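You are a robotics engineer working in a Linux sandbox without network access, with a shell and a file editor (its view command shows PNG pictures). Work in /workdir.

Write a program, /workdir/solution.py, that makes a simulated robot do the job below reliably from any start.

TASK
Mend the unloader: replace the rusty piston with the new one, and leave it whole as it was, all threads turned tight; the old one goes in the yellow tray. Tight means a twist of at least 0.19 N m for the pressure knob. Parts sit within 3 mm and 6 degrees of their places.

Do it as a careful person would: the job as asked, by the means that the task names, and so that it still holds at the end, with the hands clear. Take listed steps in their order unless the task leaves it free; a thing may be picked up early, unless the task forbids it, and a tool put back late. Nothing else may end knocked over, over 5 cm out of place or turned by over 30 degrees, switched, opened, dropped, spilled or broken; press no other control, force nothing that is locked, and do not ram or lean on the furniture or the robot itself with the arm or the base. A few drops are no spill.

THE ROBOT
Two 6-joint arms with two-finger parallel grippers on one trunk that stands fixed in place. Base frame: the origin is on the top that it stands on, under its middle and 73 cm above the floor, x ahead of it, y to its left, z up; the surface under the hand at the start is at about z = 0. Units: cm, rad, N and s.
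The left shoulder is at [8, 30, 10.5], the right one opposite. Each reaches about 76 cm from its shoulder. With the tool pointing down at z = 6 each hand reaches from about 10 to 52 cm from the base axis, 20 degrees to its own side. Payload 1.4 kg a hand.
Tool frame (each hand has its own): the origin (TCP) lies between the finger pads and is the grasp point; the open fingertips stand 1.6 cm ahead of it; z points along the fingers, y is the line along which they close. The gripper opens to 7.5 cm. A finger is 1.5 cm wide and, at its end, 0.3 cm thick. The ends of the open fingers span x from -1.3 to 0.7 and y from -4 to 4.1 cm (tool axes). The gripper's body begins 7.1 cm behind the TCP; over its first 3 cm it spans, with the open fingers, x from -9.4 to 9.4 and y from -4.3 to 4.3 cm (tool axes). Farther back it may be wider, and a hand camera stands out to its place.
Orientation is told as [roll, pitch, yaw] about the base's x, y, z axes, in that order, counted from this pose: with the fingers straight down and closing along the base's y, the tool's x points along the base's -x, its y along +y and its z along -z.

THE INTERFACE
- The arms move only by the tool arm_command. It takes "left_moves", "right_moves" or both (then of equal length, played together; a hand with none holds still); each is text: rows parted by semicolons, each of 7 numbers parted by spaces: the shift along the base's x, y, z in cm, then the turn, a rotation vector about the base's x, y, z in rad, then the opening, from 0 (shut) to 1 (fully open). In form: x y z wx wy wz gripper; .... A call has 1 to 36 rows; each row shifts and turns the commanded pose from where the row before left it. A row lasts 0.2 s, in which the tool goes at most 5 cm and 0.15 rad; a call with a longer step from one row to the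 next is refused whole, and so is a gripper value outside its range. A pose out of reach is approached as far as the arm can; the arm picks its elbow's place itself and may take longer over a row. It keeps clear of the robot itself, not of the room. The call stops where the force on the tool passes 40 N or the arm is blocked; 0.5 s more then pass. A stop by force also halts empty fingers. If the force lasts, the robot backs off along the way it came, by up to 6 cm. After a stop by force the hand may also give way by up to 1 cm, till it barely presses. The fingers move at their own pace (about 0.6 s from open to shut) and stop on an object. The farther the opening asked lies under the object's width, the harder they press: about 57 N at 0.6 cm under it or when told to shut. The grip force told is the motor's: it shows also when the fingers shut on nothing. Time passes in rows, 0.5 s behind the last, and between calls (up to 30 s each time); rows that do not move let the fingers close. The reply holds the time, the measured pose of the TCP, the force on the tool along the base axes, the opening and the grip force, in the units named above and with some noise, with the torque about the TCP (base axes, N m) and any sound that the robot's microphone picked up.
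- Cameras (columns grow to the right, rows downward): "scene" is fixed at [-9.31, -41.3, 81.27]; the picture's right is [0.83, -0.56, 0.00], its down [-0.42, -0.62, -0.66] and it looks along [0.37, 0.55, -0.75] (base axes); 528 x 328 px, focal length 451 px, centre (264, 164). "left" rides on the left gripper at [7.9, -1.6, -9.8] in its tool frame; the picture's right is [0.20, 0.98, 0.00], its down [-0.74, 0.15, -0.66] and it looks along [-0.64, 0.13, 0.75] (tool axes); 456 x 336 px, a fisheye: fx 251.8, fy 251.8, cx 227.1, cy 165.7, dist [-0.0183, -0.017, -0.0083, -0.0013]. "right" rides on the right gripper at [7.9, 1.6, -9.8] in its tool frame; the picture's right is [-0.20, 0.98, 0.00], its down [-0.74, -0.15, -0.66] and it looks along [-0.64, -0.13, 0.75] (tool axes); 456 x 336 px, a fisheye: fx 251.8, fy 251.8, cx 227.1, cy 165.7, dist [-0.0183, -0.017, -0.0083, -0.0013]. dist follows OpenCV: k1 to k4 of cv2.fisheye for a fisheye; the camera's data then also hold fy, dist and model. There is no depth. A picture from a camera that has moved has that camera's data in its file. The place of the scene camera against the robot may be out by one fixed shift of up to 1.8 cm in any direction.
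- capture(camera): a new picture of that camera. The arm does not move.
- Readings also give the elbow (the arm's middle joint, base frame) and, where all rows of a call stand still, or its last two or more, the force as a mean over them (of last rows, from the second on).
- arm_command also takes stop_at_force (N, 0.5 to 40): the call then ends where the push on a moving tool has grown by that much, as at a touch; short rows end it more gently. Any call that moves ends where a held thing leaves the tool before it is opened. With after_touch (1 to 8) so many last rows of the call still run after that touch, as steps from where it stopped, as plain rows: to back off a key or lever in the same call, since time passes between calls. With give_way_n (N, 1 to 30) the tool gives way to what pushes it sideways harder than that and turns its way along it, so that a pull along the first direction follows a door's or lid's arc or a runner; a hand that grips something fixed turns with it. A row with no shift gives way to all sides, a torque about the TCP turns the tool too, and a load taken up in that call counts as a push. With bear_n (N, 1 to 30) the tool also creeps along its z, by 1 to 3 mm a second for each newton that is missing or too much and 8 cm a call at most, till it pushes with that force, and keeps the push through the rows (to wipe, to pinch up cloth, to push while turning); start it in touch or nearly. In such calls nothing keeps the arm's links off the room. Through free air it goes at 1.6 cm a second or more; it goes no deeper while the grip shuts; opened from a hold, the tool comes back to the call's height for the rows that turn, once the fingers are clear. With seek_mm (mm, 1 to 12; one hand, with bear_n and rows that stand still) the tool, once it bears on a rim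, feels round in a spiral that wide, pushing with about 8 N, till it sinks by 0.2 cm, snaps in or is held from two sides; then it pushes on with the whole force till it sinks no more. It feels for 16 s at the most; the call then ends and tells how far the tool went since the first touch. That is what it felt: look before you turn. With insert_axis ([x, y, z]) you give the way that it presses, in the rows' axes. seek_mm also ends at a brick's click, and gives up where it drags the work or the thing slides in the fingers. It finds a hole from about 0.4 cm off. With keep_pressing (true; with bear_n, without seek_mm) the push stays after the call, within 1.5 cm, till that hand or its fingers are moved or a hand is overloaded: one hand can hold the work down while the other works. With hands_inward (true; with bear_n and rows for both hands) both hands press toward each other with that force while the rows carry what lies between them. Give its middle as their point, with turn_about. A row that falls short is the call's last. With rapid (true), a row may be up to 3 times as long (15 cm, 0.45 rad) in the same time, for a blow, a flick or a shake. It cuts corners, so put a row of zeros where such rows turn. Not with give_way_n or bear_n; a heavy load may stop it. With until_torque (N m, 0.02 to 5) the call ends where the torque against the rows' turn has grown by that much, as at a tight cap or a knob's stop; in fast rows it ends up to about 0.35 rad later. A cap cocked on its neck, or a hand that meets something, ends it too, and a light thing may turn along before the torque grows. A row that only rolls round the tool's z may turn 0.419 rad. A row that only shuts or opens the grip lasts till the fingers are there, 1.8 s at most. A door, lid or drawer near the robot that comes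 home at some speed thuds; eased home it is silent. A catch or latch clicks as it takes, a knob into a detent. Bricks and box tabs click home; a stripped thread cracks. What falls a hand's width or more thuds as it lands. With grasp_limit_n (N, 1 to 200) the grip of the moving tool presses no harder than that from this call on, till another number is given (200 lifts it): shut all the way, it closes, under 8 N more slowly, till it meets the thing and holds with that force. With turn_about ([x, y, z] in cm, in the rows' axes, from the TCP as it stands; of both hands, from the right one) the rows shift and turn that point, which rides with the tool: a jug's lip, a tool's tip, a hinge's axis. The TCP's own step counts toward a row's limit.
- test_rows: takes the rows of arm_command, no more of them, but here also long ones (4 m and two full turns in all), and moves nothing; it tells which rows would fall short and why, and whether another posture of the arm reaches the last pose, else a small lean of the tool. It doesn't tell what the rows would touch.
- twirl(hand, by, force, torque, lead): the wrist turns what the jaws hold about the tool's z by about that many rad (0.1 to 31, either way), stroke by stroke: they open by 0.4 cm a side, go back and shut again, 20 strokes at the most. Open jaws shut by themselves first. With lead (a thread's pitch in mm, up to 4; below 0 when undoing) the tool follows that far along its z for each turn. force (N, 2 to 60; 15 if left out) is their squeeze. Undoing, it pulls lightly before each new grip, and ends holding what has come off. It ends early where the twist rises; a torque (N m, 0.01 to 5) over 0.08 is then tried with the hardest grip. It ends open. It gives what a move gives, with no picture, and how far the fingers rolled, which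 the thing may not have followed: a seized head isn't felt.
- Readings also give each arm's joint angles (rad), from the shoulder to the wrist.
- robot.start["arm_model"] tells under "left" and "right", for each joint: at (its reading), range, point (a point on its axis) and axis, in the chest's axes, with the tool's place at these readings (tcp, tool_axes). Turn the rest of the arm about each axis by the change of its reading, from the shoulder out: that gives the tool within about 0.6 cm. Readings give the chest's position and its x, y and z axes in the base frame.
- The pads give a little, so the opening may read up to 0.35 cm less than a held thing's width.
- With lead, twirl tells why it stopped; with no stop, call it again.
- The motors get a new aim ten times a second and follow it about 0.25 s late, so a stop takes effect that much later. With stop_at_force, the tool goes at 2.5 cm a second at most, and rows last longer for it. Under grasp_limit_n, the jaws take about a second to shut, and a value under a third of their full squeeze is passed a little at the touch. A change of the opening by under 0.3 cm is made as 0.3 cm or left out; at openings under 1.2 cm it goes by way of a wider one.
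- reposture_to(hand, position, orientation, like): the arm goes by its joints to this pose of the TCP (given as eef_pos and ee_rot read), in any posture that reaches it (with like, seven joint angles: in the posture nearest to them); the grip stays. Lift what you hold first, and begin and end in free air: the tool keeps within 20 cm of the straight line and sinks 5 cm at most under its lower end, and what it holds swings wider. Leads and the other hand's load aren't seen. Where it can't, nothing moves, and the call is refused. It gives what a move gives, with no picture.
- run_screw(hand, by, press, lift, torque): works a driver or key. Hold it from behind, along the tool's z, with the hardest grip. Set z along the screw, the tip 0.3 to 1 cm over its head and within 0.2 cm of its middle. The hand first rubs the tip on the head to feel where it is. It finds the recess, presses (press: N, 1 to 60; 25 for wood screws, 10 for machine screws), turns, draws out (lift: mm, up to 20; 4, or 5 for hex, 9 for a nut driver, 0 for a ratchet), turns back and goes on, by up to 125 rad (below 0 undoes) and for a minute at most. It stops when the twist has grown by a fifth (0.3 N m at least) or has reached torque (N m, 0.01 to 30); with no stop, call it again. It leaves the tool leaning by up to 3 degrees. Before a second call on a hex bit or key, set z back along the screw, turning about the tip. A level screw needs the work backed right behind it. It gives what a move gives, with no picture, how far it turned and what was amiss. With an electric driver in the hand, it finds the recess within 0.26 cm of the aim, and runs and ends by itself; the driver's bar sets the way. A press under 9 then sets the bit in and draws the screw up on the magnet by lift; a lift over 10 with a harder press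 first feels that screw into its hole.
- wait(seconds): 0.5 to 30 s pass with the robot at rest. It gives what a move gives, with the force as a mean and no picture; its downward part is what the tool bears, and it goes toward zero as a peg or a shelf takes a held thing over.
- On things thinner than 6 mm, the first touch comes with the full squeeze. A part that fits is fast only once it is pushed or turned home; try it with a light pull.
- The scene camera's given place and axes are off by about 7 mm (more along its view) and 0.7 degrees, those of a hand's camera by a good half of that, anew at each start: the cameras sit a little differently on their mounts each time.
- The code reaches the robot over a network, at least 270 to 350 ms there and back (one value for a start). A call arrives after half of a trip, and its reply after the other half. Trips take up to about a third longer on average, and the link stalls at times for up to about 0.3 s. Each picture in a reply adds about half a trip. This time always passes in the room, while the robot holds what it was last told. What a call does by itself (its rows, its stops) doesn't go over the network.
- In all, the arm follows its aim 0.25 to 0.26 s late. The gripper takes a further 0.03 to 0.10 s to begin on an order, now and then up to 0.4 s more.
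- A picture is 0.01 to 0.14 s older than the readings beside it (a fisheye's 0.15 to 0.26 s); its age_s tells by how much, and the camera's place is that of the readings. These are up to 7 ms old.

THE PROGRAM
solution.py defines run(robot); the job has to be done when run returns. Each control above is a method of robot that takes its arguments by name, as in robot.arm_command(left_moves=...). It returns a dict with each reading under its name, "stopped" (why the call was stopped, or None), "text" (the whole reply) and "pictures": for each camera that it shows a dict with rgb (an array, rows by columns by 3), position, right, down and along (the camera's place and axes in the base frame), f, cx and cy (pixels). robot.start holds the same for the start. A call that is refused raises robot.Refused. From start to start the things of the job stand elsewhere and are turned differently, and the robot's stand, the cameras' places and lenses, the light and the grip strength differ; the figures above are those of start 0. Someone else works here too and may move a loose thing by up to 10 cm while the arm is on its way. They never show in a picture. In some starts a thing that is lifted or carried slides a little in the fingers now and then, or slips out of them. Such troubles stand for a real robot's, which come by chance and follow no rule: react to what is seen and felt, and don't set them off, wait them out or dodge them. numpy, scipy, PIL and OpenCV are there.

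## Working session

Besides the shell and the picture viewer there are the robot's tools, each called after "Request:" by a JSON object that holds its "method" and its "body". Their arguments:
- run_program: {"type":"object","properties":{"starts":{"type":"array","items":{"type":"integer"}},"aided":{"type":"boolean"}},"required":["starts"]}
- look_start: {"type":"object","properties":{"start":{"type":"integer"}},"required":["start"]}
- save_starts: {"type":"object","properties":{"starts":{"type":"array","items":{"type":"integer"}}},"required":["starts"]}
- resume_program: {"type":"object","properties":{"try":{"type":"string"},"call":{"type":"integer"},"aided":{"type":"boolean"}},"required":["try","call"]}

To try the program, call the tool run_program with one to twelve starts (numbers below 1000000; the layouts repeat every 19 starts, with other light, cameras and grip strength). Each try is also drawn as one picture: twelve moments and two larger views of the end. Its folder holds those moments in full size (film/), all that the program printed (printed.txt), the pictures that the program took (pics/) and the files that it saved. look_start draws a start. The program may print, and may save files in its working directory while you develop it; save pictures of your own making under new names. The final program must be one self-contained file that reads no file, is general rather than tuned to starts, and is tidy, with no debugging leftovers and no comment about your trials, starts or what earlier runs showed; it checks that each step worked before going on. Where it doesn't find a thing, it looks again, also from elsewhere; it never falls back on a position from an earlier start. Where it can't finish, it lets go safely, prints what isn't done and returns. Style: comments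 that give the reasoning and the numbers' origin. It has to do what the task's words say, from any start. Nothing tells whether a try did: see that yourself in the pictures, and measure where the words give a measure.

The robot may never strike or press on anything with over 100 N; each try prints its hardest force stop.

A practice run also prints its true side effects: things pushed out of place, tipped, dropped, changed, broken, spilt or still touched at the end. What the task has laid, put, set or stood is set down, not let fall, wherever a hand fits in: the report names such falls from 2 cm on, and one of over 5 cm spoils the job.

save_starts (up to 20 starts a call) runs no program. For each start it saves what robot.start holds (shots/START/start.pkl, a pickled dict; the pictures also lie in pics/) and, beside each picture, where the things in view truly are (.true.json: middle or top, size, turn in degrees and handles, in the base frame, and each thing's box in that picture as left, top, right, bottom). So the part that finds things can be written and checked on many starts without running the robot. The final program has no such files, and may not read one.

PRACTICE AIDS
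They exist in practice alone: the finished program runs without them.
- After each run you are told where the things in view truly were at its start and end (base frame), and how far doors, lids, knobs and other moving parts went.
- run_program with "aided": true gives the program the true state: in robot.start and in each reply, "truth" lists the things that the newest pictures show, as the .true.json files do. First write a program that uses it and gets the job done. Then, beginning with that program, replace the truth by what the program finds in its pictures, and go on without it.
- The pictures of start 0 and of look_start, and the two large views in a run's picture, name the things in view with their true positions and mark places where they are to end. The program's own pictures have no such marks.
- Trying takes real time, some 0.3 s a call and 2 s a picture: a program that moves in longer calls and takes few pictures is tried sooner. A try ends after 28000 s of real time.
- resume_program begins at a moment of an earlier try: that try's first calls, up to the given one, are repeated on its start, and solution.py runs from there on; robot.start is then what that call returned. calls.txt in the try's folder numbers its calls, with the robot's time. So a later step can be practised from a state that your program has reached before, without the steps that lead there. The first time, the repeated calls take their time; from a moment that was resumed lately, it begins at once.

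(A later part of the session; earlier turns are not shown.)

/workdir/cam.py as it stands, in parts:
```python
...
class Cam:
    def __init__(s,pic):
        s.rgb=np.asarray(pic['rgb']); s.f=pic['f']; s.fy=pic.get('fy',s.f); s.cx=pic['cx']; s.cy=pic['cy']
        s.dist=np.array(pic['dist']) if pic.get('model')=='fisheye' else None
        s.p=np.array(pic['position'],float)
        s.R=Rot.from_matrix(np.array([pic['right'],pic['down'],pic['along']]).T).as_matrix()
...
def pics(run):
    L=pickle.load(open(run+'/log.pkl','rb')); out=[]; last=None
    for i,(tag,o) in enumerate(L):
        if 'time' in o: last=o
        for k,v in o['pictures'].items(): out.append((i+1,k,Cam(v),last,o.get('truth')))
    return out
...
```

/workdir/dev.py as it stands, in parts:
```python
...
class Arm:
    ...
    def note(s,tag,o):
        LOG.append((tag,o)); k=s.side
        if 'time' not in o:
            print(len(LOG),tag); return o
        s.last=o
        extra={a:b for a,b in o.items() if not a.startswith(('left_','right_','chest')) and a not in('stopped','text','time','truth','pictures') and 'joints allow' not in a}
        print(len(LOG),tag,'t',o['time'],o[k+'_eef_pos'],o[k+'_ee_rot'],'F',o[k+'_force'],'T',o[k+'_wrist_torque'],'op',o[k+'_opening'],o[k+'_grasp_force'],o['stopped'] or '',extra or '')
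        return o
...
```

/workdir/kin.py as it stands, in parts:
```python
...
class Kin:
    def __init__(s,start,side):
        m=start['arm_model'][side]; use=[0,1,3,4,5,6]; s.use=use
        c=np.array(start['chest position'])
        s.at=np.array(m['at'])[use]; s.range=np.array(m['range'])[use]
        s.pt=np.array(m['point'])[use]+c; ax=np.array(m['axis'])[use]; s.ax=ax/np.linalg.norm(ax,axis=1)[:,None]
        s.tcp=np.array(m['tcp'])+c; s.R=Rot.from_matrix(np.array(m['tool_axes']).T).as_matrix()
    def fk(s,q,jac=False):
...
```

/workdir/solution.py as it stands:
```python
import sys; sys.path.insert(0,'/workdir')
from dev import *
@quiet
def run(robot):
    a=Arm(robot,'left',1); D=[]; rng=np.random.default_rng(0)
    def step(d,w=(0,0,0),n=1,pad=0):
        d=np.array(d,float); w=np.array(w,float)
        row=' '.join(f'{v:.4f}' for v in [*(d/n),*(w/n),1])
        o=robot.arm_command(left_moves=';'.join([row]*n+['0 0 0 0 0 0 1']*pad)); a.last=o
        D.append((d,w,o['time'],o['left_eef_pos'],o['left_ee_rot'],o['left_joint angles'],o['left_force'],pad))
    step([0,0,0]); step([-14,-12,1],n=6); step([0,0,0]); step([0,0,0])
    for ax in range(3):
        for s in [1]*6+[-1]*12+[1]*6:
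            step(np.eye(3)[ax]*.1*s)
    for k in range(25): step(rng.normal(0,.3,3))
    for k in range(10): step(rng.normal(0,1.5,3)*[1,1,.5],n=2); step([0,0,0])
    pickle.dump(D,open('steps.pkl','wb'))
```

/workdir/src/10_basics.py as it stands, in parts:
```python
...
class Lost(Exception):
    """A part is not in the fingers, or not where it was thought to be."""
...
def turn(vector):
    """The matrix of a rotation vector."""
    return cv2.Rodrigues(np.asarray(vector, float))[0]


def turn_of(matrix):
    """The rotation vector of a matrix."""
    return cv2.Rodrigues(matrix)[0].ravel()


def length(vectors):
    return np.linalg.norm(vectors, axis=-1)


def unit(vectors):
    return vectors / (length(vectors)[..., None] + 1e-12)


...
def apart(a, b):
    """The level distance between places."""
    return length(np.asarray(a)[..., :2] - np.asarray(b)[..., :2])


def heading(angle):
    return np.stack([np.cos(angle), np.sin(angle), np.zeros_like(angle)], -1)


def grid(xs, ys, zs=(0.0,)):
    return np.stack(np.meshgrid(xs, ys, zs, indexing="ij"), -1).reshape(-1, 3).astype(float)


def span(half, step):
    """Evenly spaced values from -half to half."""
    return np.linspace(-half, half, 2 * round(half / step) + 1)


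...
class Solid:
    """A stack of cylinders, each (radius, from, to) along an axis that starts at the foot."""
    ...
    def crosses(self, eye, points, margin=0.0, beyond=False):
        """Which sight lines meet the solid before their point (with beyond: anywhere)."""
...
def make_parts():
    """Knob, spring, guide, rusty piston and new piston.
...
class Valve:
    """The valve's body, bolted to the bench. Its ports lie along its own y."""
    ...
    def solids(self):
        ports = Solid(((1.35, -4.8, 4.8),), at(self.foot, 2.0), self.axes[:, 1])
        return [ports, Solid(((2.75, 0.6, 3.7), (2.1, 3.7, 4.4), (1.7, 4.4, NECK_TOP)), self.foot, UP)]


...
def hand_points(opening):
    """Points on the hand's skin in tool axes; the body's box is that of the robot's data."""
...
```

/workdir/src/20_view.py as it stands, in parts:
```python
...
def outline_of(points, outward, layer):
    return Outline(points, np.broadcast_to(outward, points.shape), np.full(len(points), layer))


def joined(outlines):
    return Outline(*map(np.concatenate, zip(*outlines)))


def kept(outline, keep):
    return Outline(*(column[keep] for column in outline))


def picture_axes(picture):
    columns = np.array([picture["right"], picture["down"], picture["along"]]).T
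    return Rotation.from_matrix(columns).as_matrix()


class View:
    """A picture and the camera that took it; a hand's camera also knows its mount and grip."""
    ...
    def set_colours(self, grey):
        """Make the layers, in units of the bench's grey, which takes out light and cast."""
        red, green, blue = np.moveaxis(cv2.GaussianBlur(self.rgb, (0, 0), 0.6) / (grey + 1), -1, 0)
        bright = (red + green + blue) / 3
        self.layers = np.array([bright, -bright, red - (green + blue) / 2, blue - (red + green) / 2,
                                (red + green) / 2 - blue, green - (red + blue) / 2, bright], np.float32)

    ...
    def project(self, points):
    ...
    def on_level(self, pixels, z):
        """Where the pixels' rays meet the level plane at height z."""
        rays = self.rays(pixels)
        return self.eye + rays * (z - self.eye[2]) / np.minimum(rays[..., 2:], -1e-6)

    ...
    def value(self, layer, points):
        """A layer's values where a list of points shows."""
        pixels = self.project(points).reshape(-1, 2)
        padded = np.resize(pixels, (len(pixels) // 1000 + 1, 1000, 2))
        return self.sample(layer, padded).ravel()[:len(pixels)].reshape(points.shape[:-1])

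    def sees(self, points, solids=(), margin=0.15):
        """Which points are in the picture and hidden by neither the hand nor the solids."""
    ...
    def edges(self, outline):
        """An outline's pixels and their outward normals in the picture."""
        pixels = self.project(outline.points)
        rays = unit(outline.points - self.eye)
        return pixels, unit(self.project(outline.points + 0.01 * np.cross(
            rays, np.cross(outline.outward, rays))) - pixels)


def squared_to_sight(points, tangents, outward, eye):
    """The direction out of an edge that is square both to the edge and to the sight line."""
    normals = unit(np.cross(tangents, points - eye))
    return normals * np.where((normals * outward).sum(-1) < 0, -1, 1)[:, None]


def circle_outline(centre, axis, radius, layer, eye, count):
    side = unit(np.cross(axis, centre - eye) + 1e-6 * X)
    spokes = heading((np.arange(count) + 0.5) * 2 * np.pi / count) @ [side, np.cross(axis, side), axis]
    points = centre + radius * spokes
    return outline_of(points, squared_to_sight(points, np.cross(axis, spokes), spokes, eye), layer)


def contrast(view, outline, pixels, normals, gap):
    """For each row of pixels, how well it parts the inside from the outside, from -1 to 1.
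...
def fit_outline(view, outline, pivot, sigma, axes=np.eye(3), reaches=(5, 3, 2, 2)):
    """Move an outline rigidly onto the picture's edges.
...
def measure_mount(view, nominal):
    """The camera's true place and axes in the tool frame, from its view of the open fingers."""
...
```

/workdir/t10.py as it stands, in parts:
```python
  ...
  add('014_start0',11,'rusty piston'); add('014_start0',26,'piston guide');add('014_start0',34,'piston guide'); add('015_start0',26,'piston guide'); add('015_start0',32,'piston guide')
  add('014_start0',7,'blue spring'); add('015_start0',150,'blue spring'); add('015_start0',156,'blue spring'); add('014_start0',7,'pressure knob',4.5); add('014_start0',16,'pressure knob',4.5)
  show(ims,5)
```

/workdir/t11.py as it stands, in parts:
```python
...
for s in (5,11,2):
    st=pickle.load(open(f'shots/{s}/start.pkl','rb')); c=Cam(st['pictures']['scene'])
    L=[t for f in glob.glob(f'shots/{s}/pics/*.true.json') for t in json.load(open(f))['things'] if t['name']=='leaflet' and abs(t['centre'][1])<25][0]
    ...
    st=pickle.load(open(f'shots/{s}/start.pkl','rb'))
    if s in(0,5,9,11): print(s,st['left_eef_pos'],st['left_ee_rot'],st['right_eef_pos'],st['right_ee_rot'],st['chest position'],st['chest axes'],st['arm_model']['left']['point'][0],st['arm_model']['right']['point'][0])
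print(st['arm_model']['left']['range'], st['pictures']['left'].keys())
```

```bash
cd /workdir && cat > src/30_find.py <<'EOF'


# ------------------------------------------------------------------------ finding things

DISC_TOP = KNOB_SEAT + DISC_HEIGHT


def plate_outline(valve, eye):
    """The dark foot plate's edge and its four bright washers."""
    outlines = []
    for across, along in ((0, 1), (1, 0)):
        for side in (1, -1):
            outward = side * valve.axes[:, across]
            # The far edge shows by its top, the near one by its bottom.
            z = PLATE_TOP if (eye - valve.foot) @ outward < PLATE_HALF[across] else 0.0
            points = (at(valve.foot, z) + PLATE_HALF[across] * outward
                      + span(PLATE_HALF[along] - 0.3, 0.36)[:, None] * valve.axes[:, along])
            outlines.append(outline_of(
                points, squared_to_sight(points, valve.axes[:, along], outward, eye), DARK))
    for corner in grid([1, -1], [1, -1], [1]):
        centre = valve.foot + valve.axes @ (corner * WASHER_AT)
        outlines.append(circle_outline(centre, UP, WASHER_RADIUS, BRIGHT, eye, 8))
    return joined(outlines)


def visible(view, outline, solids):
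    return kept(outline, view.sees(outline.points, solids))


def red_discs(view):
    """Places of red spots that are as large as the disc of a screwed-on knob would be there."""
    red = view.layers[RED] > 0.55 * view.layers[BRIGHT] + 0.2
    _, _, stats, centres = cv2.connectedComponentsWithStats(red.astype(np.uint8))
    discs = []
    for area, centre in zip(stats[1:, cv2.CC_STAT_AREA], centres[1:]):
        top = view.on_level(centre, DISC_TOP)
        rim = view.project(top + DISC_RADIUS * heading(np.arange(16) * np.pi / 8))
        if area > 15 and 0.55 < area / (cv2.contourArea(np.float32(rim)) + 1) < 1.9:
            discs.append(top)
    return discs


def find_valve(view, knob):
    """The valve with its knob on, anywhere within the arms' reach, or None.

    The leaflet shows printed valves too, but those have white paper round their plates.
    """
    best, best_score = None, 0.3
    for top in red_discs(view):
        if not (8 < top[0] < 50 and abs(top[1]) < 30):
            continue
        for yaw in span(np.pi / 2, 0.05):
            valve = Valve(at(top, 0.0), yaw)
            outline = visible(view, plate_outline(valve, view.eye),
                              valve.solids() + [knob.placed(at(top, KNOB_SEAT))])
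            outline = kept(outline, outline.layers == DARK)
            if len(outline.points) < 25:
                continue
            pixels, normals = view.edges(outline)
            rows = view.project(outline.points + grid(span(0.6, 0.3), span(0.6, 0.3))[:, None])
            round_it = view.value(BRIGHT, outline.points + 1.2 * outline.outward)
            score = contrast(view, outline, rows, normals, 1.5).max() - 2 * np.mean(round_it > 1.4)
            if score > best_score:
                best, best_score = valve, score
    return best


def move_camera(view, pivot, shift, spin):
    """Move the camera so that a thing that seemed shifted and turned about a pivot no longer does."""
    view.eye = pivot + spin.T @ (view.eye - pivot - shift)
    view.axes = spin.T @ view.axes


def anchor_on_knob(view, valve, solids):
    """Correct a camera that is still some cm and degrees off. True if the disc was seen."""
    top = at(valve.foot, DISC_TOP)
    discs = [disc for disc in red_discs(view) if apart(disc, top) < 6]
    if not discs:
        return False
    move_camera(view, top, min(discs, key=lambda disc: apart(disc, top)) - top, np.eye(3))
    outline = visible(view, plate_outline(valve, view.eye), solids)
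    if len(outline.points) < 30:
        return False
    # The robot's data allow 6 degrees (0.1 rad); the valve's yaw is only rough so far.
    spins = np.array([turn(vector) for vector in grid(span(0.12, 0.015), span(0.12, 0.015), span(0.16, 0.02))])
    rows = view.project((outline.points - top) @ spins.transpose(0, 2, 1) + top)
    scores = contrast(view, outline, rows, view.edges(outline)[1], 2.0)
    move_camera(view, top, np.zeros(3), spins[np.argmax(scores)])
    return True


def sight_valve(view, valve, solids, sigma, with_disc=False):
    """Correct the view's camera on the valve. Gives the last fit's information, or None."""
    pivot = at(valve.foot, NECK_TOP)
    outline = visible(view, plate_outline(valve, view.eye), solids)
    if len(outline.points) < 30:
        return None
    if with_disc:
        disc = circle_outline(at(valve.foot, DISC_TOP), UP, DISC_RADIUS, RED, view.eye, 36)
        outline = joined([outline, visible(view, disc, ())])
    fit = fit_outline(view, outline, pivot, np.repeat(sigma, 3), reaches=(5, 4, 3, 2, 2))
    if fit.share < 0.65:
        return None
    move_camera(view, pivot, fit.shift, fit.turn)
    return fit.information


def part_outline(part, solid, eye, step=0.22):
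    """The silhouette of a part, and the marks on its top if that faces the camera."""
    across = np.cross(solid.axis, np.cross(eye - solid.foot, solid.axis))
    facing = unit(across)
    outlines = []
    for radius, low, high in solid.sections:
        for end in (low, high):
            rim = circle_outline(solid.foot + end * solid.axis, solid.axis, radius, part.layer,
                                 eye, 2 * round(np.pi * radius / step))
            # Out of the cylinder is away from its middle, also where a rim is seen edge-on.
            away = rim.points - solid.foot - (low + high) / 2 * solid.axis
            outlines.append(rim._replace(outward=rim.outward * np.sign((rim.outward * away).sum(1))[:, None]))
        cosine = min(radius / length(across), 1.0)
        for side in (1, -1):
            spoke = cosine * facing + side * np.sqrt(1 - cosine ** 2) * np.cross(solid.axis, facing)
            heights = np.arange(low + step / 2, high, step)[:, None]
            outlines.append(outline_of(solid.foot + heights * solid.axis + radius * spoke, spoke, part.layer))
    outline = joined(outlines)
    outlines = [kept(outline, ~solid.crosses(eye, outline.points + 0.04 * outline.outward, beyond=True))]
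    for radius, height, layer in part.marks:
        centre = solid.foot + height * solid.axis
        if unit(eye - centre) @ solid.axis > 0.3:
            outlines.append(circle_outline(centre, solid.axis, radius, layer, eye, 2 * round(np.pi * radius / step)))
    return joined(outlines)


def fit_part(view, part, solid, sigma, axes=np.eye(3), solids=(), reaches=(4, 3, 2, 2)):
    """The part moved onto its edges in the picture, and the share of them that fit."""
    middle = solid.foot + part.height / 2 * solid.axis
    fit = fit_outline(view, visible(view, part_outline(part, solid, view.eye), solids),
                      middle, sigma, axes, reaches)
    axis = fit.turn @ solid.axis
    return part.placed(middle + fit.shift - part.height / 2 * axis, axis), fit.share
EOF
cat > src/40_arm.py <<'EOF'


# ----------------------------------------------------------------------------- the arms

# Where the hand's tip is (the TCP, or the foot of the part that it holds), how far the
# hand is turned from pointing away from its shoulder, and its tilt as a rotation vector.
Pose = namedtuple("Pose", "point spin tilt", defaults=[np.zeros(3)])
# A camera pose that the valve gave, how well it is known, and the joint angles read with it.
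Sighting = namedtuple("Sighting", "eye axes whitening angles")


class Arm:
    """One arm: its model, the model's calibration, and its moves in true coordinates."""

    def __init__(self, robot, side):
        self.robot, self.side = robot, side
        model = robot.start["arm_model"][side]
        chest = np.array(robot.start["chest position"])
        self.joints = [n for n, (low, high) in enumerate(model["range"]) if high > low]
        self.home, self.limits, points, axes = (
            np.array(model[key], float)[self.joints] for key in ("at", "range", "point", "axis"))
        self.pivots, self.hinges = points + chest, unit(axes)
        self.home_tool = (model["tcp"] + chest,
                          Rotation.from_matrix(np.transpose(model["tool_axes"])).as_matrix())
        self.base = self.pivots[0]

        self.offsets, self.shift = np.zeros(6), np.zeros(3)  # the errors of the readings
        self.sightings = []
        self.load = None  # the Solid in the fingers, in tool axes
        self.take_readings(robot.start)
        self.aim = self.read  # the commanded pose, in the readings' terms
        self.trim = np.zeros(6)  # how far it has to lie off the wanted pose, for sag and friction
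        self.grip = self.opening

        picture, (position, axes) = robot.start["pictures"][side], self.read
        self.told_mount = ((picture["position"] - position) @ axes, axes.T @ picture_axes(picture))
        self.mount = self.told_mount

    # --- model

    def forward(self, angles):
        """The tool's position and axes at these joint angles, and the Jacobian."""
        spin, shift, hinges, pivots = np.eye(3), np.zeros(3), [], []
        for hinge, pivot, angle in zip(self.hinges, self.pivots, angles - self.home):
            hinges.append(spin @ hinge)
            pivots.append(spin @ pivot + shift)
            spin = spin @ turn(hinge * angle)
            shift = pivots[-1] - spin @ pivot
        position = spin @ self.home_tool[0] + shift
        jacobian = np.hstack([np.cross(hinges, position - pivots), hinges]).T
        return position, spin @ self.home_tool[1], jacobian

    def inverse(self, position, axes):
        """The joint angles for a tool pose, and whether they reach it."""
        angles = self.home.copy()
        for joint, angle in ((0, self.bearing(position)), (5, self.spin_of(position, axes))):
            angles[joint] += angle * np.sign(self.hinges[joint][2])
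        for _ in range(25):
            now, now_axes, jacobian = self.forward(angles)
            error = np.r_[position - now, turn_of(axes @ now_axes.T)]
            if length(error[:3]) < 1e-3 and length(error[3:]) < 1e-4:
                return angles, True
            step = np.linalg.lstsq(jacobian, error, rcond=None)[0]
            angles += step * min(1, 0.5 / abs(step).max())
        return angles, False

    def bearing(self, point):
        return np.arctan2(point[1] - self.base[1], point[0] - self.base[0])

    def spin_of(self, point, axes):
        ahead = -axes[:, 0] + np.cross(axes[:, 1], UP)
        return (np.arctan2(ahead[1], ahead[0]) - self.bearing(point) + np.pi) % (2 * np.pi) - np.pi

    def tool(self):
        """The tool's true position and axes."""
        position, axes, _ = self.forward(self.inverse(*self.read)[0] + self.offsets)
        return position + self.shift, axes

    def as_read(self, position, axes):
        """What the readings show when the tool truly is at this pose."""
        return self.forward(self.inverse(position - self.shift, axes)[0] - self.offsets)[:2]

    def calibrate(self, valve):
        """Find the joint offsets and the shift that explain all sightings of the valve."""
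        pivot = at(valve.foot, NECK_TOP)
        # The wrist's joints carry the error of several degrees that the robot's data tell of.
        # The first joint also takes up the error in the valve's yaw.
        sigma = np.r_[np.radians([3.0, 0.5, 0.5, 4.0, 2.5, 2.5]), 4.0, 4.0, 4.0]

        def misses(scaled):
            errors, rows = scaled * sigma, [scaled]
            for sighting in self.sightings:
                position, axes, _ = self.forward(sighting.angles + errors[:6])
                spin = axes @ self.mount[1] @ sighting.axes.T
                seems = position + errors[6:] + axes @ self.mount[0] + spin @ (pivot - sighting.eye)
                rows.append(sighting.whitening @ np.r_[seems - pivot, turn_of(spin)])
            return np.concatenate(rows)

        result = least_squares(misses, np.r_[self.offsets, self.shift] / sigma, loss="soft_l1", f_scale=2.0)
        self.offsets, self.shift = np.split(result.x * sigma, [6])

    def note_sighting(self, view, information):
        # Play in the joints leaves about 0.6 mm and 0.15 degrees that no offset explains.
        spread = np.linalg.inv(information + 1e-3 * np.eye(6)) + np.diag(np.repeat([0.06, 0.003], 3) ** 2)
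        whitening = np.linalg.cholesky(np.linalg.inv(spread)).T
        self.sightings.append(Sighting(view.eye, view.axes, whitening, self.inverse(*self.read)[0]))

    # --- poses of the tip

    def _tip(self):
        """The tip in tool axes, and the pitch that makes a held part count as upright."""
        if self.load is None:
            return np.zeros(3), np.eye(3)
        return self.load.foot, turn(np.arctan2(-self.load.axis[0], -self.load.axis[2]) * Y)

    def tool_at(self, pose):
        tip, pitch = self._tip()
        axes = turn(pose.tilt) @ turn((self.bearing(pose.point) + pose.spin) * UP) @ TOOL_DOWN @ pitch.T
        return pose.point - axes @ tip, axes

    def pose(self):
        (position, axes), (tip, pitch) = self.tool(), self._tip()
        point, axes = position + axes @ tip, axes @ pitch
        tilt = unit(np.cross(axes[:, 2], UP)) * np.arccos(np.clip(-axes[2, 2], -1, 1))
        return Pose(point, self.spin_of(point, turn(-tilt) @ axes), tilt)

    def slack(self, pose):
        """How far the joints stay from their limits at a pose (below 0: out of reach)."""
        position, axes = self.tool_at(pose)
        angles, reached = self.inverse(position - self.shift, axes)
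        angles -= self.offsets
        return min((angles - self.limits[:, 0]).min(), (self.limits[:, 1] - angles).min()) if reached else -0.15

    def leaned(self, pose, most):
        """The pose with the outward lean that it needs to be reached, or None beyond the most.

        The wrist cannot point the fingers straight down high above the bench or far out.
        """
        lean = 0.0
        while lean <= most:
            tried = pose._replace(tilt=pose.tilt + lean * np.cross(heading(self.bearing(pose.point)), UP))
            lacking = 0.035 - self.slack(tried)
            if lacking <= 0:
                return tried
            lean += np.clip(0.7 * lacking, 0.008, 0.1)
        return None

    def path(self, start, end, step=2.5, lean=0.8, angle=0.13):
        """Poses, one for each row, along a straight line; None if one is out of reach."""
        swing = end.spin + self.bearing(end.point) - start.spin - self.bearing(start.point)
        count = int(np.ceil(max(length(end.point - start.point) / step, 1,
                                np.hypot(swing, length(end.tilt - start.tilt)) / angle)))
        poses = []
        for share in np.arange(1, count + 1) / count:
            poses.append(self.leaned(Pose(*(a + share * (b - a) for a, b in zip(start, end))), lean))
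            if poses[-1] is None:
                return None
        return poses

    def skin(self, pose, opening=None):
        """Points on the hand and on what it holds, at a pose."""
        points = hand_points(self.opening if opening is None else opening)
        if self.load is not None:
            points = np.vstack([points, self.load.skin()])
        position, axes = self.tool_at(pose)
        return position + points @ axes.T

    def held(self):
        """The Solid in the fingers, in the base frame."""
        position, axes = self.tool()
        return Solid(self.load.sections, position + axes @ self.load.foot, axes @ self.load.axis)

    # --- commands

    def take_readings(self, reply):
        def reading(name):
            return np.array(reply[f"{self.side}_{name}"], float)

        self.read = reading("eef_pos"), Rotation.from_euler("xyz", reading("ee_rot")).as_matrix() @ TOOL_DOWN
        self.opening, self.twist = float(reading("opening")), reading("wrist_torque")[2]

    def send(self, rows, **options):
        """Play rows of shifts and turns. False if they were stopped or fell short."""
        for first in range(0, len(rows), 36):
            text = ";".join(" ".join(f"{number:.5f}" for number in [*row, self.grip / FULL_OPENING])
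                            for row in rows[first:first + 36])
            reply = self.robot.arm_command(**{f"{self.side}_moves": text}, **options)
            self.take_readings(reply)
            whole = not reply["stopped"] and "out of reach" not in reply["text"]
            if not whole:
                self.aim = self.read  # the robot has done the same
            if self.load is not None and self.opening < 0.5:
                self.load = None
                raise Lost("it slipped out of the fingers")
            if not whole:
                return False
        return True

    def follow(self, poses, rest=0, **options):
        """Move through the poses, a row for each, then stand for some rows."""
        rows, longest = [], np.array([4.5, 0.4 if options.get("rapid") else 0.145])
        for pose in poses:
            position, axes = self.as_read(*self.tool_at(pose))
            aim = position + self.trim[:3], turn(self.trim[3:]) @ axes
            step = np.r_[aim[0] - self.aim[0], turn_of(aim[1] @ self.aim[1].T)]
            count = 1 + int(max(length(step.reshape(2, 3)) / longest))
            rows += [step / count] * count
            self.aim = aim
        return self.send(rows + [np.zeros(6)] * rest, **options)

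    def error(self, pose):
        """The shift and the turn that the hand lacks to a pose."""
        now, (position, axes) = self.tool(), self.tool_at(pose)
        return np.r_[position - now[0], turn_of(axes @ now[1].T)]

    def settle(self, pose, within, tries=5):
        """Trim the command until the tip is so near the pose; sticking joints need some tries."""
        for _ in range(tries):
            miss = self.pose().point - pose.point
            error = self.error(pose)
            if length(miss[:2]) < within and abs(miss[2]) < 1.3 * within and length(error[3:]) < 0.015:
                return
            self.trim = np.clip(self.trim + error, *np.outer([-1, 1], np.repeat([1.5, 0.06], 3)))
            self.follow([pose])

    def set_grip(self, opening):
        self.grip = min(opening, FULL_OPENING)
        self.send([np.zeros(6)])

    def look(self):
        picture = self.robot.capture(camera=self.side)["pictures"][self.side]
        # A picture tells the tool's latest pose through the camera's place.
        axes = picture_axes(picture) @ self.told_mount[1].T
        self.read = picture["position"] - axes @ self.told_mount[0], axes
        return self.placed(View(picture, self.mount, self.opening), self.tool())

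    def placed(self, view, tool):
        view.mount = self.mount
        view.eye, view.axes = tool[0] + tool[1] @ self.mount[0], tool[1] @ self.mount[1]
        return view
EOF
cat > build.py <<'EOF'
import glob,sys
src=''.join(open(f).read() for f in sorted(glob.glob('/workdir/src/*.py')))
open('/workdir/sol.py','w').write(src)
if len(sys.argv)>1:
    if sys.argv[1]=='final': open('/workdir/solution.py','w').write(src)
    else: open('/workdir/solution.py','w').write(src+f'\nMODE={sys.argv[1:]!r}\n'+open('/workdir/harness.py').read())
EOF
python build.py && cat > t12.py <<'EOF'
from sol import *
import pickle,json,time,types
from cam import show
np.set_printoptions(suppress=True,precision=2,linewidth=200)
knob=make_parts()[0]
for s in range(19):
    st=pickle.load(open(f'shots/{s}/start.pkl','rb'))
    T={t['name']:t for t in json.load(open(f'shots/{s}/pics/000_scene.true.json'))['things']}
    v=View(st['pictures']['scene']); P=grid(np.arange(10,36),span(20,1)); px=np.round(v.project(P[v.sees(P)])).astype(int); v.set_colours(np.median(v.rgb[px[:,1],px[:,0]],0))
    t=time.time(); va=find_valve(v,knob)
    out=[]
    for side in('left','right'):
        a=Arm(types.SimpleNamespace(start=st),side); w=a.placed(View(st['pictures'][side],a.mount,a.opening),a.tool())
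        m=measure_mount(w,a.told_mount); out.append(None if m is None else (m[0]-a.told_mount[0]))
        p=a.pose(); assert length(a.error(p))<2e-3,a.error(p)
    print(s,len(red_discs(v)),va and (va.foot-at(T['pressure knob']['centre'],0),round(va.yaw,2)),round(time.time()-t,1),out,a.told_mount[0])
EOF
python t12.py
```

```text
0 4 (array([-0.36, -0.35,  0.  ]), np.float64(0.0)) 0.4 [array([ 0.25, -0.65, -0.13]), array([-0.37,  0.02,  0.05])] [ 7.98  1.67 -9.8 ]
1 3 (array([ 1.03, -0.99,  0.  ]), np.float64(0.0)) 0.2 [array([-0.29,  0.25,  0.21]), array([-0.16, -0.07,  0.67])] [ 7.82  1.49 -9.78]
2 4 (array([-2.4 , -2.35,  0.  ]), np.float64(0.0)) 0.4 [array([-0.12,  0.02,  0.32]), array([-0.22,  0.03,  0.54])] [ 7.98  1.58 -9.78]
3 2 (array([-0.4 ,  0.87,  0.  ]), np.float64(0.05)) 0.3 [array([ 0.3 , -0.23,  0.32]), array([ 0.68, -0.06, -0.38])] [ 7.83  1.77 -9.78]
4 6 (array([-0.6 ,  1.73,  0.  ]), np.float64(-0.05)) 0.5 [array([0.36, 0.18, 0.46]), array([ 0.58, -0.69, -0.73])] [ 7.83  1.78 -9.77]
5 4 (array([ 0.27, -1.36,  0.  ]), np.float64(0.0)) 0.4 [array([-0.09,  0.01,  0.13]), array([ 0.29,  0.05, -0.2 ])] [ 7.86  1.52 -9.81]
6 7 (array([2.08, 1.44, 0.  ]), np.float64(0.0)) 0.5 [array([0.22, 0.07, 0.21]), array([ 0.04,  0.22, -0.28])] [ 7.93  1.48 -9.78]
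7 4 (array([ 0.35, -1.27,  0.  ]), np.float64(0.0)) 0.3 [array([ 0.07, -0.25, -0.01]), array([-0.05,  0.04,  0.5 ])] [ 7.82  1.46 -9.8 ]
8 2 (array([ 0.65, -0.06,  0.  ]), np.float64(0.0)) 0.3 [array([-0.1 , -0.02,  0.29]), array([-0.6 , -0.28,  0.5 ])] [ 7.99  1.56 -9.82]
9 4 (array([-2.48, -0.51,  0.  ]), np.float64(0.05)) 0.4 [array([-0.47,  0.03,  0.53]), array([ 0.74, -0.28,  0.14])] [ 7.89  1.78 -9.79]
10 3 (array([0.43, 0.89, 0.  ]), np.float64(0.0)) 0.3 [array([-0.15,  0.3 ,  0.67]), array([ 0.48,  0.17, -0.07])] [ 7.81  1.53 -9.82]
11 3 (array([-1.64, -0.94,  0.  ]), np.float64(0.0)) 0.3 [array([ 0.95, -0.23, -0.33]), array([-0.01, -0.39, -0.13])] [ 7.87  1.82 -9.78]
12 2 (array([-1.23, -2.87,  0.  ]), np.float64(0.0)) 0.3 [array([ 0.2 , -0.2 , -0.82]), array([-0.42, -0.35,  0.03])] [ 7.99  1.67 -9.79]
13 4 (array([-0.7 ,  0.09,  0.  ]), np.float64(0.0)) 0.4 [array([-0.32,  0.26, -0.19]), array([-0.15, -0.06,  0.03])] [ 7.79  1.73 -9.8 ]
14 4 (array([0.8 , 1.81, 0.  ]), np.float64(0.0)) 0.3 [array([ 0.39,  0.02, -0.3 ]), array([-0.07, -0.19,  0.21])] [ 8.01  1.62 -9.78]
15 5 (array([0.11, 1.03, 0.  ]), np.float64(0.0)) 0.3 [array([-0.31,  0.1 , -0.23]), array([-0.17,  0.05, -0.03])] [ 7.69  1.63 -9.78]
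16 3 (array([-0.75, -1.21,  0.  ]), np.float64(-0.05)) 0.4 [array([ 0.41,  0.05, -0.29]), array([-0.35, -0.18,  0.19])] [ 7.86  1.76 -9.77]
17 3 (array([2.19, 0.16, 0.  ]), np.float64(0.0)) 0.3 [array([-0.08, -0.3 ,  0.08]), array([ 0.2 , -0.26, -0.09])] [ 7.8   1.52 -9.78]
18 5 (array([-0.44,  0.27,  0.  ]), np.float64(0.05)) 0.4 [array([-0.05,  0.53,  0.08]), array([0.22, 0.07, 0.37])] [ 7.71  1.53 -9.8 ]
```

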